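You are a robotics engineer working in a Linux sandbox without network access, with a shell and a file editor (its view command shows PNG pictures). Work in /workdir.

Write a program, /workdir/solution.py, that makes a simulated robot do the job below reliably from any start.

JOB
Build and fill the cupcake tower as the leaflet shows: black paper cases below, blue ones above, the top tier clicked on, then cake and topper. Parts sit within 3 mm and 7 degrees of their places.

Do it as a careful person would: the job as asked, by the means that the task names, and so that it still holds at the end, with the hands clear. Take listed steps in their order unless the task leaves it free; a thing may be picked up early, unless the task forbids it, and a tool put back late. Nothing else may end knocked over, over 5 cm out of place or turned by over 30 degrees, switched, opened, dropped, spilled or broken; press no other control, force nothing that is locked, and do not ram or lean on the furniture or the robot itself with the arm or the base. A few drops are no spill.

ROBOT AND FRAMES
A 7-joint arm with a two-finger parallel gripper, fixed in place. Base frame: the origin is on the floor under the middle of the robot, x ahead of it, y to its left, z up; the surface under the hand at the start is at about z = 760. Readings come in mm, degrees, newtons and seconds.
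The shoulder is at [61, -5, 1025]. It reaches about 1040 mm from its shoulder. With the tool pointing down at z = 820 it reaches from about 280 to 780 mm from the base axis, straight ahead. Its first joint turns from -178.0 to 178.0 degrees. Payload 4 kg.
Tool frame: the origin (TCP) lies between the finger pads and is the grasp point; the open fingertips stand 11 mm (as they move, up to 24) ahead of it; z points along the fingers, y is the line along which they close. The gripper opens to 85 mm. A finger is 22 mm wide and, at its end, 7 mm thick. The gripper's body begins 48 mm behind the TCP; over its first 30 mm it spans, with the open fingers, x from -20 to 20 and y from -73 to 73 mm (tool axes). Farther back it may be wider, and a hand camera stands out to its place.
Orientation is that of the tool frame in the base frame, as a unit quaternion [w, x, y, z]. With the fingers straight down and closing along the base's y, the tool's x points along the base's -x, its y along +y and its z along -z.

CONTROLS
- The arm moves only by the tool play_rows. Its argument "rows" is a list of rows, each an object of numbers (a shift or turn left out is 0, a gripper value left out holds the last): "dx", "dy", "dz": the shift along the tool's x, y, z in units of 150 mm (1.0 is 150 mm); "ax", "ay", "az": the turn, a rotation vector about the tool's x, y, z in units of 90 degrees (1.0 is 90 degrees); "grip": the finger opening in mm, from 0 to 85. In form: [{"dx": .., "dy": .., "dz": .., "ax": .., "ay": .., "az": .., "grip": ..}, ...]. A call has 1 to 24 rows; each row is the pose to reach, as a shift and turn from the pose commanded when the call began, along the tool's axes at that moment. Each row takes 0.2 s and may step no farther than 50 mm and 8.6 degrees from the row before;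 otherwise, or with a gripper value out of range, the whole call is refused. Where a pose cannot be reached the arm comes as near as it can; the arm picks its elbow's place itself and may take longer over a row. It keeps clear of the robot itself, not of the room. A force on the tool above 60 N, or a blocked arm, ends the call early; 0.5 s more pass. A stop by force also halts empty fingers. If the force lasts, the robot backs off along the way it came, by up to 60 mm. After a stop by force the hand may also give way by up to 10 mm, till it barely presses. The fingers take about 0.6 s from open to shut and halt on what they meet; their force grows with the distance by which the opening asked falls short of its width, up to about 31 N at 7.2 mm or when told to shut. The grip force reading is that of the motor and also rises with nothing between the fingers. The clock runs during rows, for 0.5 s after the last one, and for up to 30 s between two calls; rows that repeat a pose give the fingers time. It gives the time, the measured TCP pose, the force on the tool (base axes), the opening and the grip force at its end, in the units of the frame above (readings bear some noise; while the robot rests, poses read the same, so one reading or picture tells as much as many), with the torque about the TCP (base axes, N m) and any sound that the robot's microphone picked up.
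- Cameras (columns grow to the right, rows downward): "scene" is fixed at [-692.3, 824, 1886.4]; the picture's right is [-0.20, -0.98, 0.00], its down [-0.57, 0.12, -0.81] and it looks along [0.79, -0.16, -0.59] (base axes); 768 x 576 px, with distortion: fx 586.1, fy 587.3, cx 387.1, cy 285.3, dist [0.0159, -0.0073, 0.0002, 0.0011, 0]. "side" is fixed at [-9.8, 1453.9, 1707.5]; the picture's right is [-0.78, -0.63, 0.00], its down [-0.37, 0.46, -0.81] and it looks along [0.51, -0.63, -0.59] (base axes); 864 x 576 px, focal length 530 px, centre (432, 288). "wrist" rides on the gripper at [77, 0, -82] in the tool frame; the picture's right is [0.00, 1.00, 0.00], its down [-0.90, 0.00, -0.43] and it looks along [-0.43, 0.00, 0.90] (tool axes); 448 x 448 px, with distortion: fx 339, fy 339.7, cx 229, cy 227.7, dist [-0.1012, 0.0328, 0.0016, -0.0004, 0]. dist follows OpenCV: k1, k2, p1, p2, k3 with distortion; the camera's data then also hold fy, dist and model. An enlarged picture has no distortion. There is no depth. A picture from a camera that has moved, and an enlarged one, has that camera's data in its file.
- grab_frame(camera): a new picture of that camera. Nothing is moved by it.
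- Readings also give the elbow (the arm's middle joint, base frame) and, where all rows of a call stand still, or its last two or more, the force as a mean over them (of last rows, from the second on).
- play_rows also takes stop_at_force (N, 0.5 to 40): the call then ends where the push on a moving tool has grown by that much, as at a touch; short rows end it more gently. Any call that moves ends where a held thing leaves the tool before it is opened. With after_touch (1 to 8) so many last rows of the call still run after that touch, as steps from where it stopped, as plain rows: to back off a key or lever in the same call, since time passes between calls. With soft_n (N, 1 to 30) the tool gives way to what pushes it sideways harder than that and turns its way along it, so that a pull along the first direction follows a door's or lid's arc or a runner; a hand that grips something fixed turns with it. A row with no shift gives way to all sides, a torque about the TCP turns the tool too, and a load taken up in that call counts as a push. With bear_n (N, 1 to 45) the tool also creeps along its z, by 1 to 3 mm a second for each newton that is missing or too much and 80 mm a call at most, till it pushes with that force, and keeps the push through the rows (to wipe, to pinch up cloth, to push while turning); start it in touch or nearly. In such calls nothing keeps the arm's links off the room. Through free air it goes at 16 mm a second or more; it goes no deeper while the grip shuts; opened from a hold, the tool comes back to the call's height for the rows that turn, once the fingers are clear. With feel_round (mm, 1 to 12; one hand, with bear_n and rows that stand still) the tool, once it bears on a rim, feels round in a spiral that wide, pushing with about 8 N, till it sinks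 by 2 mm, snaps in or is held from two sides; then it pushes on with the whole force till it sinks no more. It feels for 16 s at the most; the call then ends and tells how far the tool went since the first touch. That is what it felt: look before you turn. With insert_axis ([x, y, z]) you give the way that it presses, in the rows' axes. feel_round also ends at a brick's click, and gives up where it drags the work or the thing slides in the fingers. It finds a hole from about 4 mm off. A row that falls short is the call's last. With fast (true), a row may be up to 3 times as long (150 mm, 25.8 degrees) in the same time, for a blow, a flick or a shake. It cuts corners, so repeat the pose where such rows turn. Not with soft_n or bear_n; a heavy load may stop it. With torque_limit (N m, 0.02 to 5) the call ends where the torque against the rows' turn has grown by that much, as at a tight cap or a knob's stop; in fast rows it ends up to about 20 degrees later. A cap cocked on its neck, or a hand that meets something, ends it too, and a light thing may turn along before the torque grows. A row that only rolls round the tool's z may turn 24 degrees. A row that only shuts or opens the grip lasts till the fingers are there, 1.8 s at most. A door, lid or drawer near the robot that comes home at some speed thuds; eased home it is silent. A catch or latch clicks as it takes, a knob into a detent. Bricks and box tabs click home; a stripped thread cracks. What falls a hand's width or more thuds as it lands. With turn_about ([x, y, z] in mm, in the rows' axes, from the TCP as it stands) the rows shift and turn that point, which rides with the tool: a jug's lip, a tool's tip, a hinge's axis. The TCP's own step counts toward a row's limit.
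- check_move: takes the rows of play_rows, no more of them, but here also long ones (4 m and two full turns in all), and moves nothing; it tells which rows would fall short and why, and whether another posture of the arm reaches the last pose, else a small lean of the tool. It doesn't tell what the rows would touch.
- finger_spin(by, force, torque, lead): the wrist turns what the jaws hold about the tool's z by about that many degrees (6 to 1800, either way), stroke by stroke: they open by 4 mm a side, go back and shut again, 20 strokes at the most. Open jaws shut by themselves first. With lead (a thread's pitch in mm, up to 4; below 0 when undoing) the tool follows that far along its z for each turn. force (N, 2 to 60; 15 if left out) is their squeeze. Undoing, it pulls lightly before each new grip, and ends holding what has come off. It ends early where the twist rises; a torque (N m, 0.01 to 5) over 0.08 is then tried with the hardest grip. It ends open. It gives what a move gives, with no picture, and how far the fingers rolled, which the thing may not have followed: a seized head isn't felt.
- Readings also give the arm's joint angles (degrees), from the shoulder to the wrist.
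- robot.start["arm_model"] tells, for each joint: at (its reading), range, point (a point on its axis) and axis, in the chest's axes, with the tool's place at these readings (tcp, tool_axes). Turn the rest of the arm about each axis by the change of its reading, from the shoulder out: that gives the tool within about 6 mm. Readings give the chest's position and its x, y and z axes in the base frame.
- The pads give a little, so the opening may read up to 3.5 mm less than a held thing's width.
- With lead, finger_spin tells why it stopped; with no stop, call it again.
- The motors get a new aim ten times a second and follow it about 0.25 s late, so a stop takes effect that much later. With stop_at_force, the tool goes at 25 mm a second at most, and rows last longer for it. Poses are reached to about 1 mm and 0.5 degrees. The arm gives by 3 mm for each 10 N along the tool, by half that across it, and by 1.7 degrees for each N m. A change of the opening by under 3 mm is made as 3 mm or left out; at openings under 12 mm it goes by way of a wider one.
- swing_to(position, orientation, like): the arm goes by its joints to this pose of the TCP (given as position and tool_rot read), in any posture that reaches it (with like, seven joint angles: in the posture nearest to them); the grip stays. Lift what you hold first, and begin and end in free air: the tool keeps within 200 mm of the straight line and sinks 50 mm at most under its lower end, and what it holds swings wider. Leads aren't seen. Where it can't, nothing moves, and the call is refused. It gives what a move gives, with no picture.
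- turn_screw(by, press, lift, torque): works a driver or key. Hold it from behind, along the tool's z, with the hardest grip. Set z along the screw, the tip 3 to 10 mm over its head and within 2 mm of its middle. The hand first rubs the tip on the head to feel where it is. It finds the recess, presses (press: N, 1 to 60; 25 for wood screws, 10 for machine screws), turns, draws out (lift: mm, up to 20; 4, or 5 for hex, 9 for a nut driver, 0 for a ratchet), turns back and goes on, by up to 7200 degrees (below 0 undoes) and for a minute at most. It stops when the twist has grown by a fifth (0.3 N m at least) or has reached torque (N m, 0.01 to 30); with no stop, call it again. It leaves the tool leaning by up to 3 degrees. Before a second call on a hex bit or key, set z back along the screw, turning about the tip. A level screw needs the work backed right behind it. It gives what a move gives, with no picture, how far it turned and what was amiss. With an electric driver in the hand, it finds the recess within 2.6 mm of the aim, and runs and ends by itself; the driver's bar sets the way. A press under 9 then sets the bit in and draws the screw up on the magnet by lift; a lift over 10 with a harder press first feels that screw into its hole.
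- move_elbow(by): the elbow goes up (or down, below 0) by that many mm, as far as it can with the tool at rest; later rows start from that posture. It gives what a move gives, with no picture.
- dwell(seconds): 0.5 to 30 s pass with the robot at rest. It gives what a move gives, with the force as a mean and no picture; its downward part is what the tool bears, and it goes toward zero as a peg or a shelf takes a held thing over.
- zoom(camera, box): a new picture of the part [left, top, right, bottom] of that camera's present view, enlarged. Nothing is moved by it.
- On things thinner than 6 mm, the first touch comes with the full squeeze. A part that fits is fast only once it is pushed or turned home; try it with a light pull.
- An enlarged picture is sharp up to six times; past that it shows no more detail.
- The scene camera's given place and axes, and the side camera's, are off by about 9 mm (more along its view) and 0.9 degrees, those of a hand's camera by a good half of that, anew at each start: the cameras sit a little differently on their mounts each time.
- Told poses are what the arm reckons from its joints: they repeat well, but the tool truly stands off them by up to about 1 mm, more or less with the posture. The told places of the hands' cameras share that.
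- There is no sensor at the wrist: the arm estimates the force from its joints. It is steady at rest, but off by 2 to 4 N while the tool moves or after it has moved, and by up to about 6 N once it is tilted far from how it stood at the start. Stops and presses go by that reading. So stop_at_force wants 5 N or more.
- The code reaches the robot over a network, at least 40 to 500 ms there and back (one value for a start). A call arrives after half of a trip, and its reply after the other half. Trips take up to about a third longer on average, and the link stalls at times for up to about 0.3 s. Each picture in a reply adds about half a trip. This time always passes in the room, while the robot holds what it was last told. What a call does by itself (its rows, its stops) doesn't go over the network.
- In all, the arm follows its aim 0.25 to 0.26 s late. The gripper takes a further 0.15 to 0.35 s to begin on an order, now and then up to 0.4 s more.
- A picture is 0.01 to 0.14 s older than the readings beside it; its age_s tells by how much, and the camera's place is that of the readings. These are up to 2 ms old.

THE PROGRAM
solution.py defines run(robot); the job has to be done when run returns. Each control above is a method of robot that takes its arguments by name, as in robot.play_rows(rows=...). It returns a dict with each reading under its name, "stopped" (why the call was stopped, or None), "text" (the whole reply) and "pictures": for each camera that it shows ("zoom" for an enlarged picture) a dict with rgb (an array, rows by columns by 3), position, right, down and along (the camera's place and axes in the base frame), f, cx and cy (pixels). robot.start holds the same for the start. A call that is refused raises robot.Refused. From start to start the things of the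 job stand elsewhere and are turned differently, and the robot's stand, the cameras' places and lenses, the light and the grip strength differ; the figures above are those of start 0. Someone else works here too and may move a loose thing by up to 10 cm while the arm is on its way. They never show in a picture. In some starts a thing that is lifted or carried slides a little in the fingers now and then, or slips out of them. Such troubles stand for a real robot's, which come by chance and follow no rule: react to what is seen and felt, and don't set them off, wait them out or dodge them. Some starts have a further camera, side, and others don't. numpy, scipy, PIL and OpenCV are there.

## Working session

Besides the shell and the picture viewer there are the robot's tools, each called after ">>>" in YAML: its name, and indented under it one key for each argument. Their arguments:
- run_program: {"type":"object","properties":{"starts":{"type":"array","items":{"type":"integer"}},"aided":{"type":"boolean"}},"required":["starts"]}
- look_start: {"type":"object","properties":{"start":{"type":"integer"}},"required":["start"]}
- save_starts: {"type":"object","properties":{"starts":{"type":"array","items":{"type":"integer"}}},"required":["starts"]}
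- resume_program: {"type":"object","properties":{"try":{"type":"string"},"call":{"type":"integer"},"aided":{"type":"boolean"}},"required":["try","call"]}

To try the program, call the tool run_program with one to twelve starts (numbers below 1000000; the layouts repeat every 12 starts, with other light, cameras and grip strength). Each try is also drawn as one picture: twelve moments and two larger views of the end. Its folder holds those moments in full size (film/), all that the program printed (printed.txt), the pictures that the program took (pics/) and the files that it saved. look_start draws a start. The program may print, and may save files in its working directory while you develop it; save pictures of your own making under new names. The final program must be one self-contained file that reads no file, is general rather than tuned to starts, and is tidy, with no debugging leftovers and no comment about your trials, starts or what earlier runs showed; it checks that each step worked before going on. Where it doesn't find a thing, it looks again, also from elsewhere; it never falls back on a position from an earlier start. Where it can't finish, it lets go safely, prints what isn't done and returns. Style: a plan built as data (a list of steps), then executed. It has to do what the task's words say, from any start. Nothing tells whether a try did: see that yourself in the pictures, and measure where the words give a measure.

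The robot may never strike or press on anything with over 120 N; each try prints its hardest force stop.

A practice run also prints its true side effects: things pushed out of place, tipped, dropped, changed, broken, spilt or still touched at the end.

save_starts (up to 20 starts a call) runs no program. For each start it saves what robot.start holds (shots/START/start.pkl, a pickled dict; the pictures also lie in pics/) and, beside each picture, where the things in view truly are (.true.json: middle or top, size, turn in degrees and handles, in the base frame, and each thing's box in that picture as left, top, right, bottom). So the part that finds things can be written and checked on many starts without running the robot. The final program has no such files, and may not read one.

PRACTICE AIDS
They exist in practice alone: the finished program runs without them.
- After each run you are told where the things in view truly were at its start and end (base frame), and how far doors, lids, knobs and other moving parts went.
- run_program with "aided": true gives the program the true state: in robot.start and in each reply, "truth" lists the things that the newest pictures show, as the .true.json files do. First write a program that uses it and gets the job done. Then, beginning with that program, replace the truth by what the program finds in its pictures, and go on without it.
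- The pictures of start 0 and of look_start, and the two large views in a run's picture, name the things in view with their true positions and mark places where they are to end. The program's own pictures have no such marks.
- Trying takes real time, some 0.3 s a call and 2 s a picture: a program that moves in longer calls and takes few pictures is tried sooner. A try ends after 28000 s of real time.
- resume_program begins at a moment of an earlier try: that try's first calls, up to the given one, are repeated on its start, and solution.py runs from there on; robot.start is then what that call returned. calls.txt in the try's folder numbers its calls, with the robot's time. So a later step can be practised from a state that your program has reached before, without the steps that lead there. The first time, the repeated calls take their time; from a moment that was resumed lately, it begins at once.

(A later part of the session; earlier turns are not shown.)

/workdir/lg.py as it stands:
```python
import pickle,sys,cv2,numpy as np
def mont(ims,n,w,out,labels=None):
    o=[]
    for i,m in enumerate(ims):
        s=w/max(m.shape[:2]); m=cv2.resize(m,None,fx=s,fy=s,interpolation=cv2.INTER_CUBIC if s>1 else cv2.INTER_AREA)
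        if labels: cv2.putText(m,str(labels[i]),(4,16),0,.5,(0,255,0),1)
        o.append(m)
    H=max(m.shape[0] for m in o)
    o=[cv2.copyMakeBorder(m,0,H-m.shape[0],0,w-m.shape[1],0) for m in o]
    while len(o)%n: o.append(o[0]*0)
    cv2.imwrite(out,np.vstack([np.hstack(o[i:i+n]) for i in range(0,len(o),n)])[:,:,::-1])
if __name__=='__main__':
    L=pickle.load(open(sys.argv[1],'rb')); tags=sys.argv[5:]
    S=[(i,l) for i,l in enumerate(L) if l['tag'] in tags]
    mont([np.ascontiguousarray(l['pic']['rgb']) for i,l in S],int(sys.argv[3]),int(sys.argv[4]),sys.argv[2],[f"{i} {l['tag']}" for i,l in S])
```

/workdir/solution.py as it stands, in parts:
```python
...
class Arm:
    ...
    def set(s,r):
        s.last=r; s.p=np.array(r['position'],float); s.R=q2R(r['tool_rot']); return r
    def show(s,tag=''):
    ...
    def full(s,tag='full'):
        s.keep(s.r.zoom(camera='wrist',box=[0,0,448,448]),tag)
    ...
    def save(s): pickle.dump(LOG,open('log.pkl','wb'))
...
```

View /workdir/v/a.png

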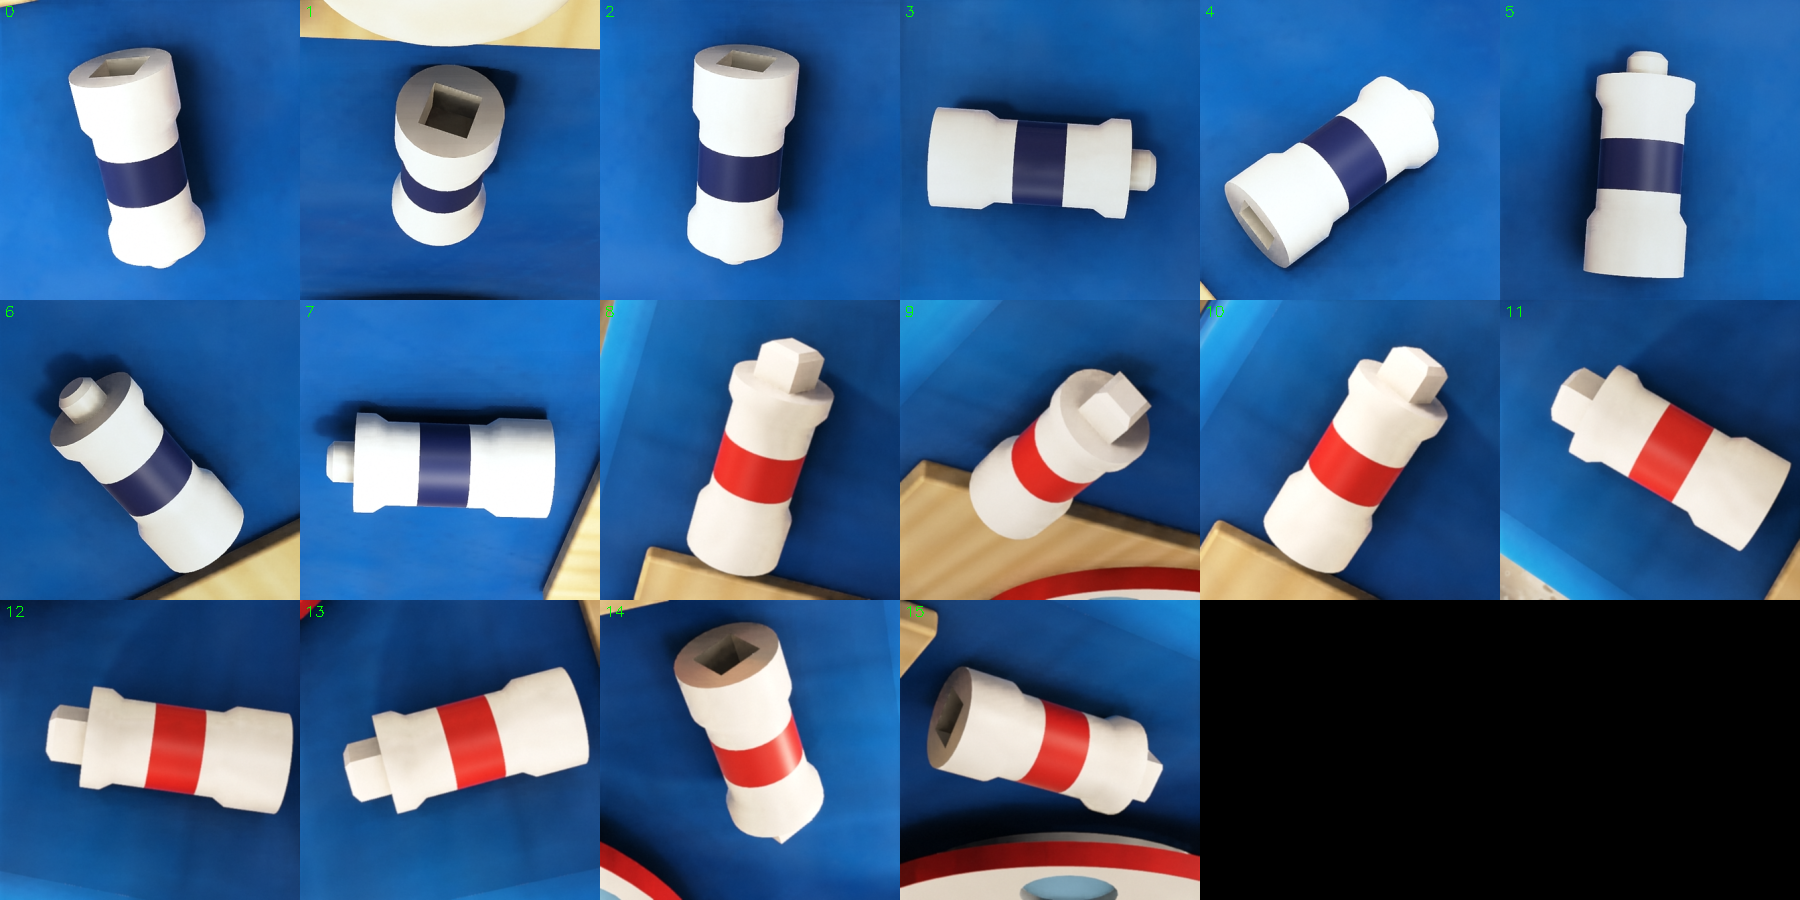

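```bash
mkdir -p /workdir/src; cd /workdir
cat > src/a_geom.py <<'EOF'
import itertools
from dataclasses import dataclass, field

import cv2
import numpy as np
from scipy.ndimage import gaussian_filter1d, map_coordinates
from scipy.optimize import least_squares
from scipy.spatial.transform import Rotation

# ---------------------------------------------------------------- poses (4 x 4; mm, degrees)

X, Y, Z = np.eye(3)


def pose(at=(0, 0, 0), turn=(0, 0, 0)):
    """A pose from a place and a rotation vector."""
    T = np.eye(4)
    T[:3, :3] = Rotation.from_rotvec(np.asarray(turn, float), degrees=True).as_matrix()
    T[:3, 3] = at
    return T


def spin(angle):
    return pose(turn=Z * angle)


def placed(T, at):
    """The orientation of T at another place."""
    T = T.copy()
    T[:3, 3] = at
    return T


def raised(T, height):
    return placed(T, T[:3, 3] + Z * height)


def inv(T):
    return np.linalg.inv(T)


def apply(T, points):
    return np.asarray(points, float) @ T[:3, :3].T + T[:3, 3]


def turn_of(T):
    return Rotation.from_matrix(T[:3, :3]).as_rotvec(degrees=True)


def norm(v):
    return np.linalg.norm(v, axis=-1)


def unit(v):
    return v / np.maximum(norm(v), 1e-9)[..., None]


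def angle_between(a, b):
    return np.degrees(np.arctan2(norm(np.cross(a, b)), np.sum(a * b, axis=-1)))


def tilt_of(T):
    return angle_between(T[:3, 2], Z)


def bearing(v):
    return np.degrees(np.arctan2(v[1], v[0]))


def heading(angle):
    angle = np.radians(angle)
    return np.stack([np.cos(angle), np.sin(angle), np.zeros_like(angle)], -1)


def wrap(angle, period=360.0):
    return (angle + period / 2) % period - period / 2


def aligned(T, axis):
    """T turned the shortest way, in place, so that its z lies along the axis."""
    turn = unit(np.cross(T[:3, 2], axis) + 1e-9 * T[:3, 0]) * angle_between(T[:3, 2], axis)
    return placed(pose(turn=turn) @ T, T[:3, 3])


EOF
cat > src/b_shape.py <<'EOF'
# ---------------------------------------------------------------- shapes

WHITE, RED, SKY, NAVY, BLACK, TAN, FLORAL, SHADE, BACKGROUND, UNKNOWN = range(10)
PAINT = np.array([(225, 220, 215), (205, 35, 35), (130, 180, 210), (25, 30, 75), (35, 30, 35), (235, 195, 125),
                  (70, 115, 185), (150, 145, 140), (110, 120, 125), (0, 0, 0)], float)


class Lathe:
    """A turned surface: corners (radius, height, colour of the stretch that follows), about the z of a frame."""

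    def __init__(self, corners, frame=np.eye(4), holes=(), stripes=0):
        corners = np.array(corners, float)
        self.corners, self.colours = corners[:, :2], corners[:-1, 2].astype(int)
        self.frame, self.into = frame, inv(frame)
        self.holes, self.stripes = holes, stripes

    def cast(self, eye, rays):
        """Distance to the first hit of each ray, and the colour there."""
        o, d = apply(self.into, eye), (rays @ self.into[:3, :3].T)[:, None, :]
        start, step = self.corners[:-1], np.diff(self.corners, axis=0)
        nr, nz = unit(step)[:, 1], -unit(step)[:, 0]
        level = nr * start[:, 0] + nz * start[:, 1]
        rest = level - nz * o[2]
        a = nr ** 2 * (d[..., 0] ** 2 + d[..., 1] ** 2) - (nz * d[..., 2]) ** 2
        b = nr ** 2 * (o[0] * d[..., 0] + o[1] * d[..., 1]) + rest * nz * d[..., 2]
        c = nr ** 2 * (o[0] ** 2 + o[1] ** 2) - rest ** 2
        root = np.sqrt(np.maximum(b * b - a * c, 0))
        t = np.stack([-b - root, -b + root]) / np.where(np.abs(a) < 1e-12, 1e-12, a)
        x, y, z = (o[k] + t * d[..., k] for k in range(3))
        r = np.hypot(x, y)
        share = ((r - start[:, 0]) * step[:, 0] + (z - start[:, 1]) * step[:, 1]) / norm(step) ** 2
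        hit = (t > 0) & (share >= 0) & (share <= 1) & (np.abs(nr * r + nz * z - level) < 1e-2)
        for hx, hy, radius in self.holes:
            hit &= np.hypot(x - hx, y - hy) > radius
        t = np.where(hit, t, np.inf).min(axis=0)
        depth, colour = t.min(axis=1), self.colours[t.argmin(axis=1)]
        if self.stripes:
            p = o + np.where(np.isfinite(depth), depth, 0)[:, None] * d[:, 0]
            sector = np.round(np.arctan2(p[:, 1], p[:, 0]) * self.stripes / np.pi)
            colour = np.where(sector % 2 == 1, RED, colour)
        return depth, colour

    def edges(self, eye, spacing):
        """Where edges may show from the eye: rows of (place along the profile, azimuth, runs round the axis)."""
        o, rows = apply(self.into, eye), []
        for i, (r, z) in enumerate(self.corners):
            count = int(min(2 * np.pi * r / spacing, 120))
            rows += [(i, 2 * np.pi * k / count, 1) for k in range(count)]
        for i, (start, step) in enumerate(zip(self.corners, np.diff(self.corners, axis=0))):
            if abs(step[1]) > 1e-6:
                reach = (start[0] + step[0] / step[1] * (o[2] - start[1])) / max(np.hypot(o[0], o[1]), 1e-6)
                count = int(round(norm(step) / spacing)) * (abs(reach) < 1)
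                rows += [(i + (k + .5) / count, np.arctan2(o[1], o[0]) + side * np.arccos(reach), 0)
                         for k in range(count) for side in (-1, 1)]
            if self.stripes:
                rows += [(i + .5, (k + .5) * np.pi / self.stripes, 0) for k in range(2 * self.stripes)]
        return np.array(rows).reshape(-1, 3)

    def points(self, along, azimuth):
        r, z = (np.interp(along, np.arange(len(self.corners)), column) for column in self.corners.T)
        return apply(self.frame, np.stack([r * np.cos(azimuth), r * np.sin(azimuth), z], -1))


def cast(lathes, T, eye, rays):
    """First hits of rays on a shape that stands at T."""
    depth, colour = np.full(len(rays), np.inf), np.full(len(rays), BACKGROUND)
    eye, rays = apply(inv(T), eye), rays @ T[:3, :3]
    for lathe in lathes:
        d, c = lathe.cast(eye, rays)
        depth, colour = np.minimum(d, depth), np.where(d < depth, c, colour)
    return depth, colour


EOF
cat > src/d_view.py <<'EOF'
# ---------------------------------------------------------------- pictures

class View:
    """An enlarged (so undistorted) picture with its camera."""

    def __init__(self, picture, mount=np.eye(4), hidden=()):
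        self.told = np.eye(4)
        axes = np.array([picture[k] for k in ("right", "down", "along")], float).T
        self.told[:3, :3], self.told[:3, 3] = Rotation.from_matrix(axes).as_matrix(), picture["position"]
        self.camera = self.told @ mount
        self.f, self.centre = picture["f"], np.array([picture["cx"], picture["cy"]]) - PIXEL_SHIFT
        self.rgb = np.ascontiguousarray(picture["rgb"])
        self.open = np.zeros(self.rgb.shape[:2], np.uint8)
        self.open[3:-3, 3:-3] = 1
        for corners in hidden:
            cv2.fillConvexPoly(self.open, cv2.convexHull(np.int32(np.clip(self.project(corners), -2e4, 2e4))), 0)

    @property
    def eye(self):
        return self.camera[:3, 3]

    def project(self, points, camera=None):
        p = apply(inv(self.camera if camera is None else camera), points)
        return self.centre + self.f * p[..., :2] / np.maximum(p[..., 2:], 1.0)

    def rays(self, pixels):
        d = (pixels - self.centre) / self.f
        return unit(np.concatenate([d, np.ones_like(d[..., :1])], -1)) @ self.camera[:3, :3].T

    def index(self, pixels):
        h, w = self.open.shape
        return np.clip(pixels[..., 1] + .5, 0, h - 1).astype(int), np.clip(pixels[..., 0] + .5, 0, w - 1).astype(int)

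    def shows(self, pixels):
        return self.open[self.index(pixels)] > 0

    def colours(self, pixels):
        where = [pixels[..., 1], pixels[..., 0]]
        return np.stack([map_coordinates(self.rgb[..., k], where, np.float32, order=1, mode="nearest")
                         for k in range(3)], -1)


PIXEL_SHIFT = 0.0


def trace(view, lathes, T, others, pixels):
    """What the model shows at the pixels: distance to the shape, and colour; UNKNOWN where others are in front."""
    rays = view.rays(pixels)
    depth, colour = cast(lathes, T, view.eye, rays)
    own = np.isfinite(depth)
    nearest = depth
    for other in others:
        d, c = cast(other.kind.lathes, other.pose, view.eye, rays)
        colour, own = np.where(d < nearest, c, colour), own & (d >= nearest)
        nearest = np.minimum(d, nearest)
    return nearest, np.where(view.shows(pixels), colour, UNKNOWN), own


def outline(view, lathes, T, others=(), spacing=2.0):
    """The edges that a shape at T should show: points on the shape, pixels, normals, colour steps."""
    eye = apply(inv(T), view.eye)
    rows = [lathe.edges(eye, spacing) for lathe in lathes]
    points = np.vstack([lathe.points(e[:, 0], e[:, 1]) for lathe, e in zip(lathes, rows)])
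    onward = np.vstack([lathe.points(e[:, 0] + .01 * (1 - e[:, 2]), e[:, 1] + .01 * e[:, 2])
                        for lathe, e in zip(lathes, rows)])
    pixels = view.project(apply(T, points))
    normals = unit(view.project(apply(T, onward)) - pixels)[:, ::-1] * [1, -1]
    distance = norm(points - eye)
    scale = (view.f / distance)[:, None]
    keep = view.shows(pixels) & (trace(view, lathes, T, others, pixels)[0] > distance - 1.5)
    points, pixels, normals, scale = points[keep], pixels[keep], normals[keep], scale[keep]
    (a, far_a), (b, far_b) = ([trace(view, lathes, T, others, pixels + side * gap * scale * normals)[1]
                               for gap in (.06, .8)] for side in (1, -1))
    step = PAINT[a] - PAINT[b]
    good = (a != UNKNOWN) & (b != UNKNOWN) & (a == far_a) & (b == far_b) & (norm(step) > 70)
    labels = np.vstack([np.c_[np.full(len(e), i), e[:, :2]] for i, e in enumerate(rows)])[keep][good]
    return points[good], pixels[good], normals[good], unit(step[good]), scale[good, 0], labels


def find_edges(view, pixels, normals, steps, scale, reach):
    """Searches across each expected edge; gives the offset (pixels) and the strength of the best step in colour."""
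    half = max(reach * np.median(scale), 2.5)
    pitch = max(half / 16, .5)
    offsets = np.arange(-int(half / pitch) - 6, int(half / pitch) + 7) * pitch
    along = normals[:, ::-1] * [1, -1] * np.maximum(.5 * scale, 1)[:, None]
    lines = pixels[:, None] + offsets[:, None] * normals[:, None]
    profile = sum(view.colours(lines + k * along[:, None]) for k in (-1, 0, 1)) / 3
    width = max(1.0, 1.5 * pitch) / pitch
    slope = gaussian_filter1d(np.einsum("nkc,nc->nk", profile, steps), width, order=1, mode="nearest") * width * 2.5
    peaks = (slope >= np.roll(slope, 1, 1)) & (slope >= np.roll(slope, -1, 1)) & (np.abs(offsets) <= half)
    rated = np.where(peaks & view.shows(lines), np.minimum(slope, 90 + .2 * slope), 0) * np.exp(-(offsets / half) ** 2)
    best, n = np.clip(rated.argmax(axis=1), 1, len(offsets) - 2), np.arange(len(pixels))
    low, mid, high = slope[n, best - 1], slope[n, best], slope[n, best + 1]
    shift = np.clip(.5 * (high - low) / np.maximum(2 * mid - low - high, 1e-6), -1, 1)
    return offsets[best] + shift * pitch, np.where(rated[n, best] > 0, mid, 0)


EOF
cat > measure.py <<'EOF'
exec(''.join(open(f'src/{n}.py').read() for n in ('a_geom','b_shape','d_view')))
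import pickle,sys
from lg import mont
def tier(g,n,a0):
    wells=[(g['wr']*np.cos(np.radians(a0+360/n*k)),g['wr']*np.sin(np.radians(a0+360/n*k)),g['w']) for k in range(n)]
    L=[Lathe([(0,g['z0'],SHADE),(g['R'],g['z0'],RED),(g['R'],g['z1'],RED),(g['Rw'],g['z1'],WHITE),(16,g['z1'],UNKNOWN),(16,g['zh'],UNKNOWN),(10,g['zh'],UNKNOWN),(10,g['zh']+12,UNKNOWN),(0,g['zh']+12,0)],holes=wells)]
    L+=[Lathe([(0,g['z1']-g['d'],SKY),(g['w'],g['z1']-g['d'],SHADE),(g['w'],g['z1'],0)],pose((x,y,0))) for x,y,_ in wells]
    return L
def pillar(g,col):
    return [Lathe([(0,0,WHITE),(g['R'],0,WHITE),(g['R'],g['a'],WHITE),(g['r'],g['b'],WHITE),(g['r'],g['c'],col),(g['r'],g['d'],WHITE),(g['r'],g['e'],WHITE),(g['R2'],g['f'],WHITE),(g['R2'],g['h'],WHITE)]+([(10,g['h'],UNKNOWN),(10,74,UNKNOWN),(0,74,0)] if col==RED else [(g['p'],g['h'],WHITE),(g['p'],g['q'],WHITE),(g['p2'],g['t'],WHITE),(0,g['t'],0)]))]
def cup(g,case,ice):
    return [Lathe([(0,0,case),(g['r0'],0,case),(g['r1'],g['h1'],ice),(g['r2'],g['h2'],ice),(g['r3'],g['h3'],ice),(g['r4'],g['h4'],UNKNOWN),(20,56,UNKNOWN),(0,58,0)])]
def cake(g):
    return [Lathe([(0,0,UNKNOWN),(29,0,UNKNOWN),(29,6,UNKNOWN),(g['R'],6,WHITE),(g['R'],g['a'],WHITE),(g['r1'],g['b'],WHITE),(g['r2'],g['h'],WHITE),(g['hole'],g['h'],BLACK),(0,g['h'],0)])]
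def top(g):
    return [Lathe([(0,g['z0'],SHADE),(g['R'],g['z0'],RED),(g['R'],g['z1'],RED),(g['Rw'],g['z1'],WHITE),(g['p'],g['z1'],WHITE),(g['p'],g['zp'],WHITE),(g['p']-1.5,g['zp']+1.5,WHITE),(0,g['zp']+1.5,0)])]
def topper(g):
    a=np.radians(np.arange(0,361,30)+15)
    return [Lathe([(g['R']+g['r']*np.cos(t),g['r']*np.sin(t),WHITE) for t in a],pose((0,0,g['zc']),X*90),stripes=4),
            Lathe([(0,0,UNKNOWN),(g['s'],0,UNKNOWN),(g['s'],18,WHITE),(g['s'],34,0)])]
class Obj:
    def __init__(s,fn,g,free,T,dof,views): s.fn,s.g,s.free,s.T,s.dof,s.views=fn,g,free,T,dof,views
def solve(objs,mount,fit_mount,reaches=(6,4,2,1,1,.7),out=None,sig=None):
    for reach in reaches:
        M=[]
        for k,o in enumerate(objs):
            L=o.fn(o.g)
            for v in o.views:
                v.camera=v.told@mount
                P,px,nm,st,sc,lab=outline(v,L,o.T)
                if len(P)<3: continue
                off,s=find_edges(v,px,nm,st,sc,reach); ok=s>20
                M.append((k,v,lab[ok],(px+off[:,None]*nm)[ok],nm[ok],sc[ok],px[ok]))
        def unpack(x):
            i=6*fit_mount; m=mount@pose(x[:3],x[3:6]) if fit_mount else mount; R=[]
            for o in objs:
                d=np.zeros(6); d[o.dof]=x[i:i+len(o.dof)]; i+=len(o.dof); g=dict(o.g)
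                if reach<=4:
                    for f in o.free: g[f]+=x[i]; i+=1
                R.append((placed(pose(turn=d[3:])@o.T,o.T[:3,3]+d[:3]),g,o.fn(g)))
            return m,R
        def res(x,split=False):
            m,R=unpack(x); r=[]
            for k,v,lab,q,nm,sc,_ in M:
                T,g,L=R[k]; P=np.zeros((len(lab),3))
                for i,l in enumerate(L):
                    w=lab[:,0]==i; P[w]=l.points(lab[w,1],lab[w,2])
                r.append(((v.project(apply(T,P),v.told@m)-q)*nm).sum(1)/sc)
            return r if split else np.concatenate(r+[x*.02])
        n=6*fit_mount+sum(len(o.dof)+len(o.free)*(reach<=4) for o in objs)
        x=least_squares(res,np.zeros(n),loss='cauchy',f_scale=reach/3,max_nfev=12).x
        rr=res(x,True); mount,R=unpack(x)
        for o,(T,g,_) in zip(objs,R): o.T,o.g=T,g
    print('mount',mount[:3,3].round(2),turn_of(mount).round(2),'med',[round(float(np.median(np.abs(r))),2) for r in rr])
    for o in objs: print(o.T[:3,3].round(2),'tilt %.1f yaw %.1f'%(tilt_of(o.T),bearing(o.T[:3,0])),{k:round(float(o.g[k]),2) for k in o.free})
    if out:
        ims=[]
        for (k,v,lab,q,nm,sc,px),r in zip(M,rr):
            m=v.rgb.copy()
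            for p,e in zip(q,r): cv2.circle(m,tuple(np.int32(p+.5)),1,(0,255,0) if abs(e)<.4 else (255,0,255),-1)
            ims.append(m)
        mont(ims[:12],4,400,out)
    return mount
def load(run,tag): return [View(l['pic']) for l in pickle.load(open(f'runs/{run}/log.pkl','rb')) if l['tag']==tag]
if __name__=='__main__':
    V=load('004_start0','bottom'); print([ (round(v.f),v.centre.round()) for v in V[:2]])
    b=Obj(lambda g:tier(g,6,0),dict(wr=72,w=18.5,R=104,Rw=103.5,z0=16,z1=28,zh=36,d=5),['wr','w','R','Rw','z0','d'],pose((424,473,760),Z*-43),[0,1,2,5],V)
    m=solve([b],np.eye(4),True,(12,8,4,2,1,1),'v/a.png')
    np.save('m0.npy',m)
    for v in V:
        o=Obj(b.fn,b.g,[],b.T.copy(),[0,1,2,5],[v]); solve([o],m,False,(1.5,.7))
EOF
time python3 measure.py | grep -v '^mount \[.*med \[[0-9.]*\]$'
```

```text
[(625, array([223., 225.])), (490, array([227., 224.]))]
mount [-2.3   2.45 10.86] [ 0.24 -0.   -0.61] med [0.09, 0.11, 0.12, 0.2, 0.12, 0.11, 0.13, 0.17, 0.09, 0.22, 0.16, 0.11]
[423.5  472.95 759.99] tilt 0.0 yaw -42.4 {'wr': 76.17, 'w': 19.42, 'R': 104.32, 'Rw': 105.69, 'z0': 16.67, 'd': 4.96}
[423.61 473.   759.9 ] tilt 0.0 yaw -42.5 {}
[423.45 472.84 759.83] tilt 0.0 yaw -42.4 {}
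[423.51 473.06 759.84] tilt 0.0 yaw -42.4 {}
[423.67 472.73 760.09] tilt 0.0 yaw -42.4 {}
[423.46 473.12 760.17] tilt 0.0 yaw -42.4 {}
[423.67 472.92 760.13] tilt 0.0 yaw -42.4 {}
[423.44 472.78 759.99] tilt 0.0 yaw -42.5 {}
[423.72 472.91 760.22] tilt 0.0 yaw -42.5 {}
[423.4  473.03 759.97] tilt 0.0 yaw -42.4 {}
[423.6  472.65 759.91] tilt 0.0 yaw -42.5 {}
[423.25 472.95 760.19] tilt 0.0 yaw -42.5 {}
[423.69 472.87 759.75] tilt 0.0 yaw -42.5 {}
real	0m10.596s
user	0m13.180s
sys	0m0.375s
```

View /workdir/v/a.png

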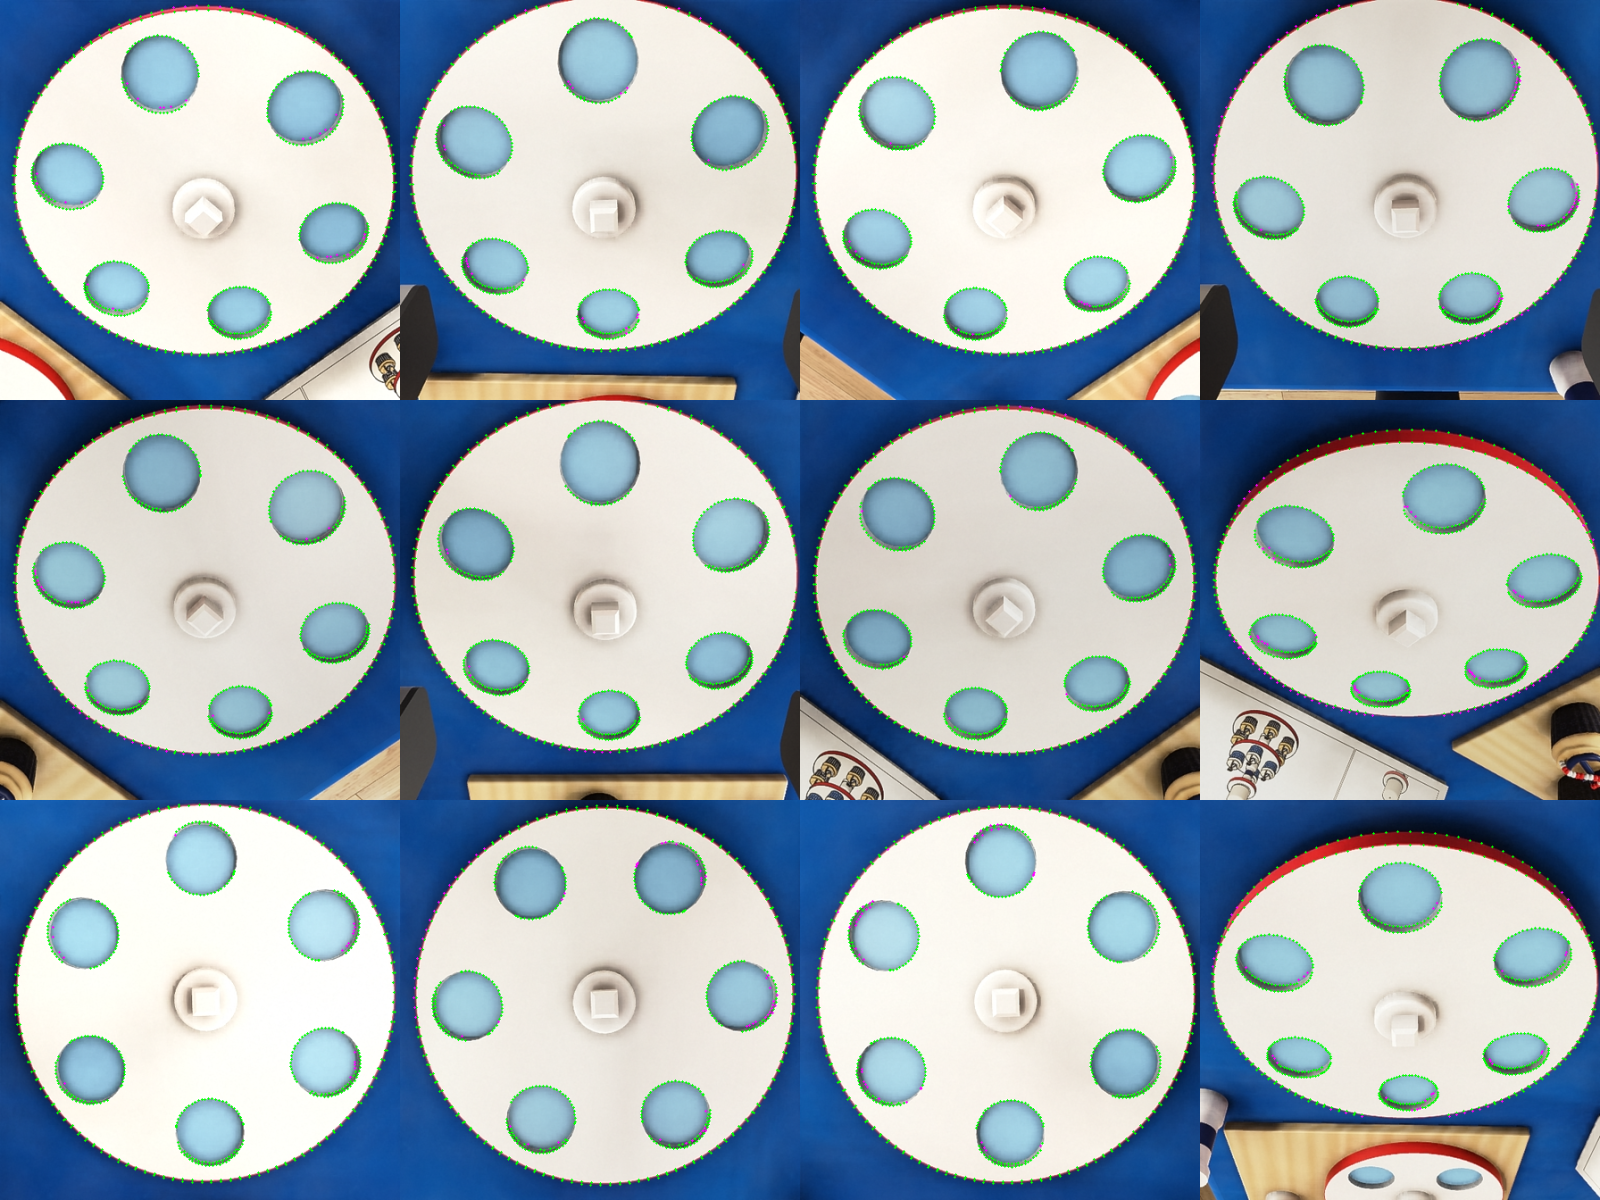

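```bash
cd /workdir; cat > m2.py <<'EOF'
from measure import *
m=np.load('m0.npy'); r='004_start0'
V=load(r,'bottom')
b=Obj(lambda g:tier(dict(g,Rw=g['R']-.4),6,0),dict(wr=76,w=19.4,R=104.3,z0=16.6,z1=28,zh=36,d=5),['wr','w','R','z0','d'],pose((423.5,473,760),Z*-42.4),[0,1,2,5],V)
m=solve([b],m,True,(2,1,.7)); np.save('m0.npy',m)
print('mid'); o=Obj(lambda g:tier(dict(g,Rw=g['R']-.4),4,45),dict(wr=50,w=19.4,R=78.3,z0=0.5,z1=12,zh=24,d=5),['wr','w','R','z0','d'],pose((605,307,769),Z*-46),[0,1,2,5],load(r,'mid')); solve([o],m,False)
print('top'); o=Obj(lambda g:top(dict(g,Rw=g['R']-.4)),dict(R=42,z0=10,z1=18,p=6,zp=36),['R','z0'],pose((693,187,769)),[0,1,2],load(r,'top')); solve([o],m,False,(20,12,6,4,2,1,.7),'v/t1.png')
print('cake'); o=Obj(cake,dict(R=27.5,a=39,r1=26,b=42.5,r2=23,h=44,hole=2.5),['R','hole'],pose((583,139,769)),[0,1,2],load(r,'cake')); solve([o],m,False,out='v/t2.png')
print('topper'); o=Obj(topper,dict(R=13.8,r=4.3,zc=50,s=2),['R','r','s'],pose((654,94,770),Z*-46),[0,1,2,3,4,5],load(r,'topper')); solve([o],m,False,out='v/t3.png')
G=dict(r0=17,r1=22,h1=28,r2=22.5,h2=32,r3=21,h3=36,r4=17,h4=40)
print('choc'); o=Obj(lambda g:cup(g,BLACK,TAN),G,['r0','r1','h1','r2'],pose((166,596,769)),[0,1],load(r,'choc')); solve([o],m,False,out='v/t4.png')
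print('van'); o=Obj(lambda g:cup(g,FLORAL,WHITE),G,['r0','r1','h1','r2','h2','r3','r4'],pose((196,523,769)),[0,1],load(r,'van')); solve([o],m,False,out='v/t5.png')
G=dict(R=16,a=19,r=13.5,b=23,c=26,d=42,e=54,R2=16,f=58,h=62,p=6,q=69,p2=4.5,t=71)
print('red0'); o=Obj(lambda g:pillar(g,RED),G,['R','r','c','d','R2','h'],pose((537,206,769)),[0,1],load(r,'red')); solve([o],m,False)
print('blue8'); T=placed(aligned(np.eye(4),heading(-44.)),np.array([757,61,776])-35.5*heading(-44.))
o=Obj(lambda g:pillar(g,NAVY),G,['R','a','r','b','c','d','e','R2','f','h','p','q','p2','t'],T,[0,1,2,5],load('005_start8','lying')); solve([o],np.eye(4),True,(14,8,6,4,2,1,1,.7),'v/t6.png')
ims=[cv2.imread(f'v/t{i}.png') for i in range(1,7)]; cv2.imwrite('v/a.png',cv2.resize(np.vstack(ims),None,fx=.75,fy=.75,interpolation=cv2.INTER_AREA))
EOF
python3 m2.py
```

```text
mount [-2.36  2.3  10.63] [ 0.21  0.01 -0.65] med [0.09, 0.1, 0.11, 0.18, 0.12, 0.1, 0.12, 0.16, 0.12, 0.26, 0.14, 0.1]
[423.5  472.95 760.  ] tilt 0.0 yaw -42.4 {'wr': 76.23, 'w': 19.44, 'R': 104.79, 'z0': 17.54, 'd': 4.89}
mid
mount [-2.36  2.3  10.63] [ 0.21  0.01 -0.65] med [0.08, 0.09, 0.13, 0.13]
[604.99 307.44 767.01] tilt 0.0 yaw -45.8 {'wr': 52.17, 'w': 19.46, 'R': 78.65, 'z0': 1.98, 'd': 4.88}
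top
mount [-2.36  2.3  10.63] [ 0.21  0.01 -0.65] med [0.05, 0.09, 0.08, 0.29]
[710.45 187.49 771.17] tilt 0.0 yaw 0.0 {'R': 42.48, 'z0': 9.65}
cake
mount [-2.36  2.3  10.63] [ 0.21  0.01 -0.65] med [0.11, 0.05, 0.06, 0.3]
[582.84 139.05 769.08] tilt 0.0 yaw 0.0 {'R': 27.6, 'hole': 2.56}
topper
mount [-2.36  2.3  10.63] [ 0.21  0.01 -0.65] med [0.15, 0.21, 0.25, 0.21]
[652.9   96.46 770.04] tilt 3.4 yaw -47.2 {'R': 13.93, 'r': 4.31, 's': 1.44}
choc
mount [-2.36  2.3  10.63] [ 0.21  0.01 -0.65] med [0.17, 0.11, 0.16, 0.24]
[165.23 596.   769.  ] tilt 0.0 yaw 0.0 {'r0': 17.58, 'r1': 23.06, 'h1': 30.19, 'r2': 23.05}
van
mount [-2.36  2.3  10.63] [ 0.21  0.01 -0.65] med [0.17, 0.2, 0.17]
[196.24 523.13 769.  ] tilt 0.0 yaw 0.0 {'r0': 18.21, 'r1': 22.23, 'h1': 28.21, 'r2': 22.8, 'h2': 30.41, 'r3': 20.45, 'r4': 17.0}
red0
mount [-2.36  2.3  10.63] [ 0.21  0.01 -0.65] med [0.07, 0.08, 0.07, 0.21]
[537.01 206.22 769.  ] tilt 0.0 yaw 0.0 {'R': 16.0, 'r': 13.47, 'c': 26.14, 'd': 42.07, 'R2': 16.09, 'h': 62.32}
blue8
mount [ 4.39 -4.89 -3.85] [-0.12 -0.23  0.43] med [0.18, 0.08, 0.1, 0.1, 0.11, 0.05, 0.04, 0.04]
[731.91  85.26 776.09] tilt 90.0 yaw 45.7 {'R': 16.14, 'a': 15.99, 'r': 13.48, 'b': 20.83, 'c': 26.28, 'd': 42.33, 'e': 51.98, 'R2': 16.09, 'f': 56.35, 'h': 62.56, 'p': 6.69, 'q': 69.46, 'p2': 4.62, 't': 71.64}
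```

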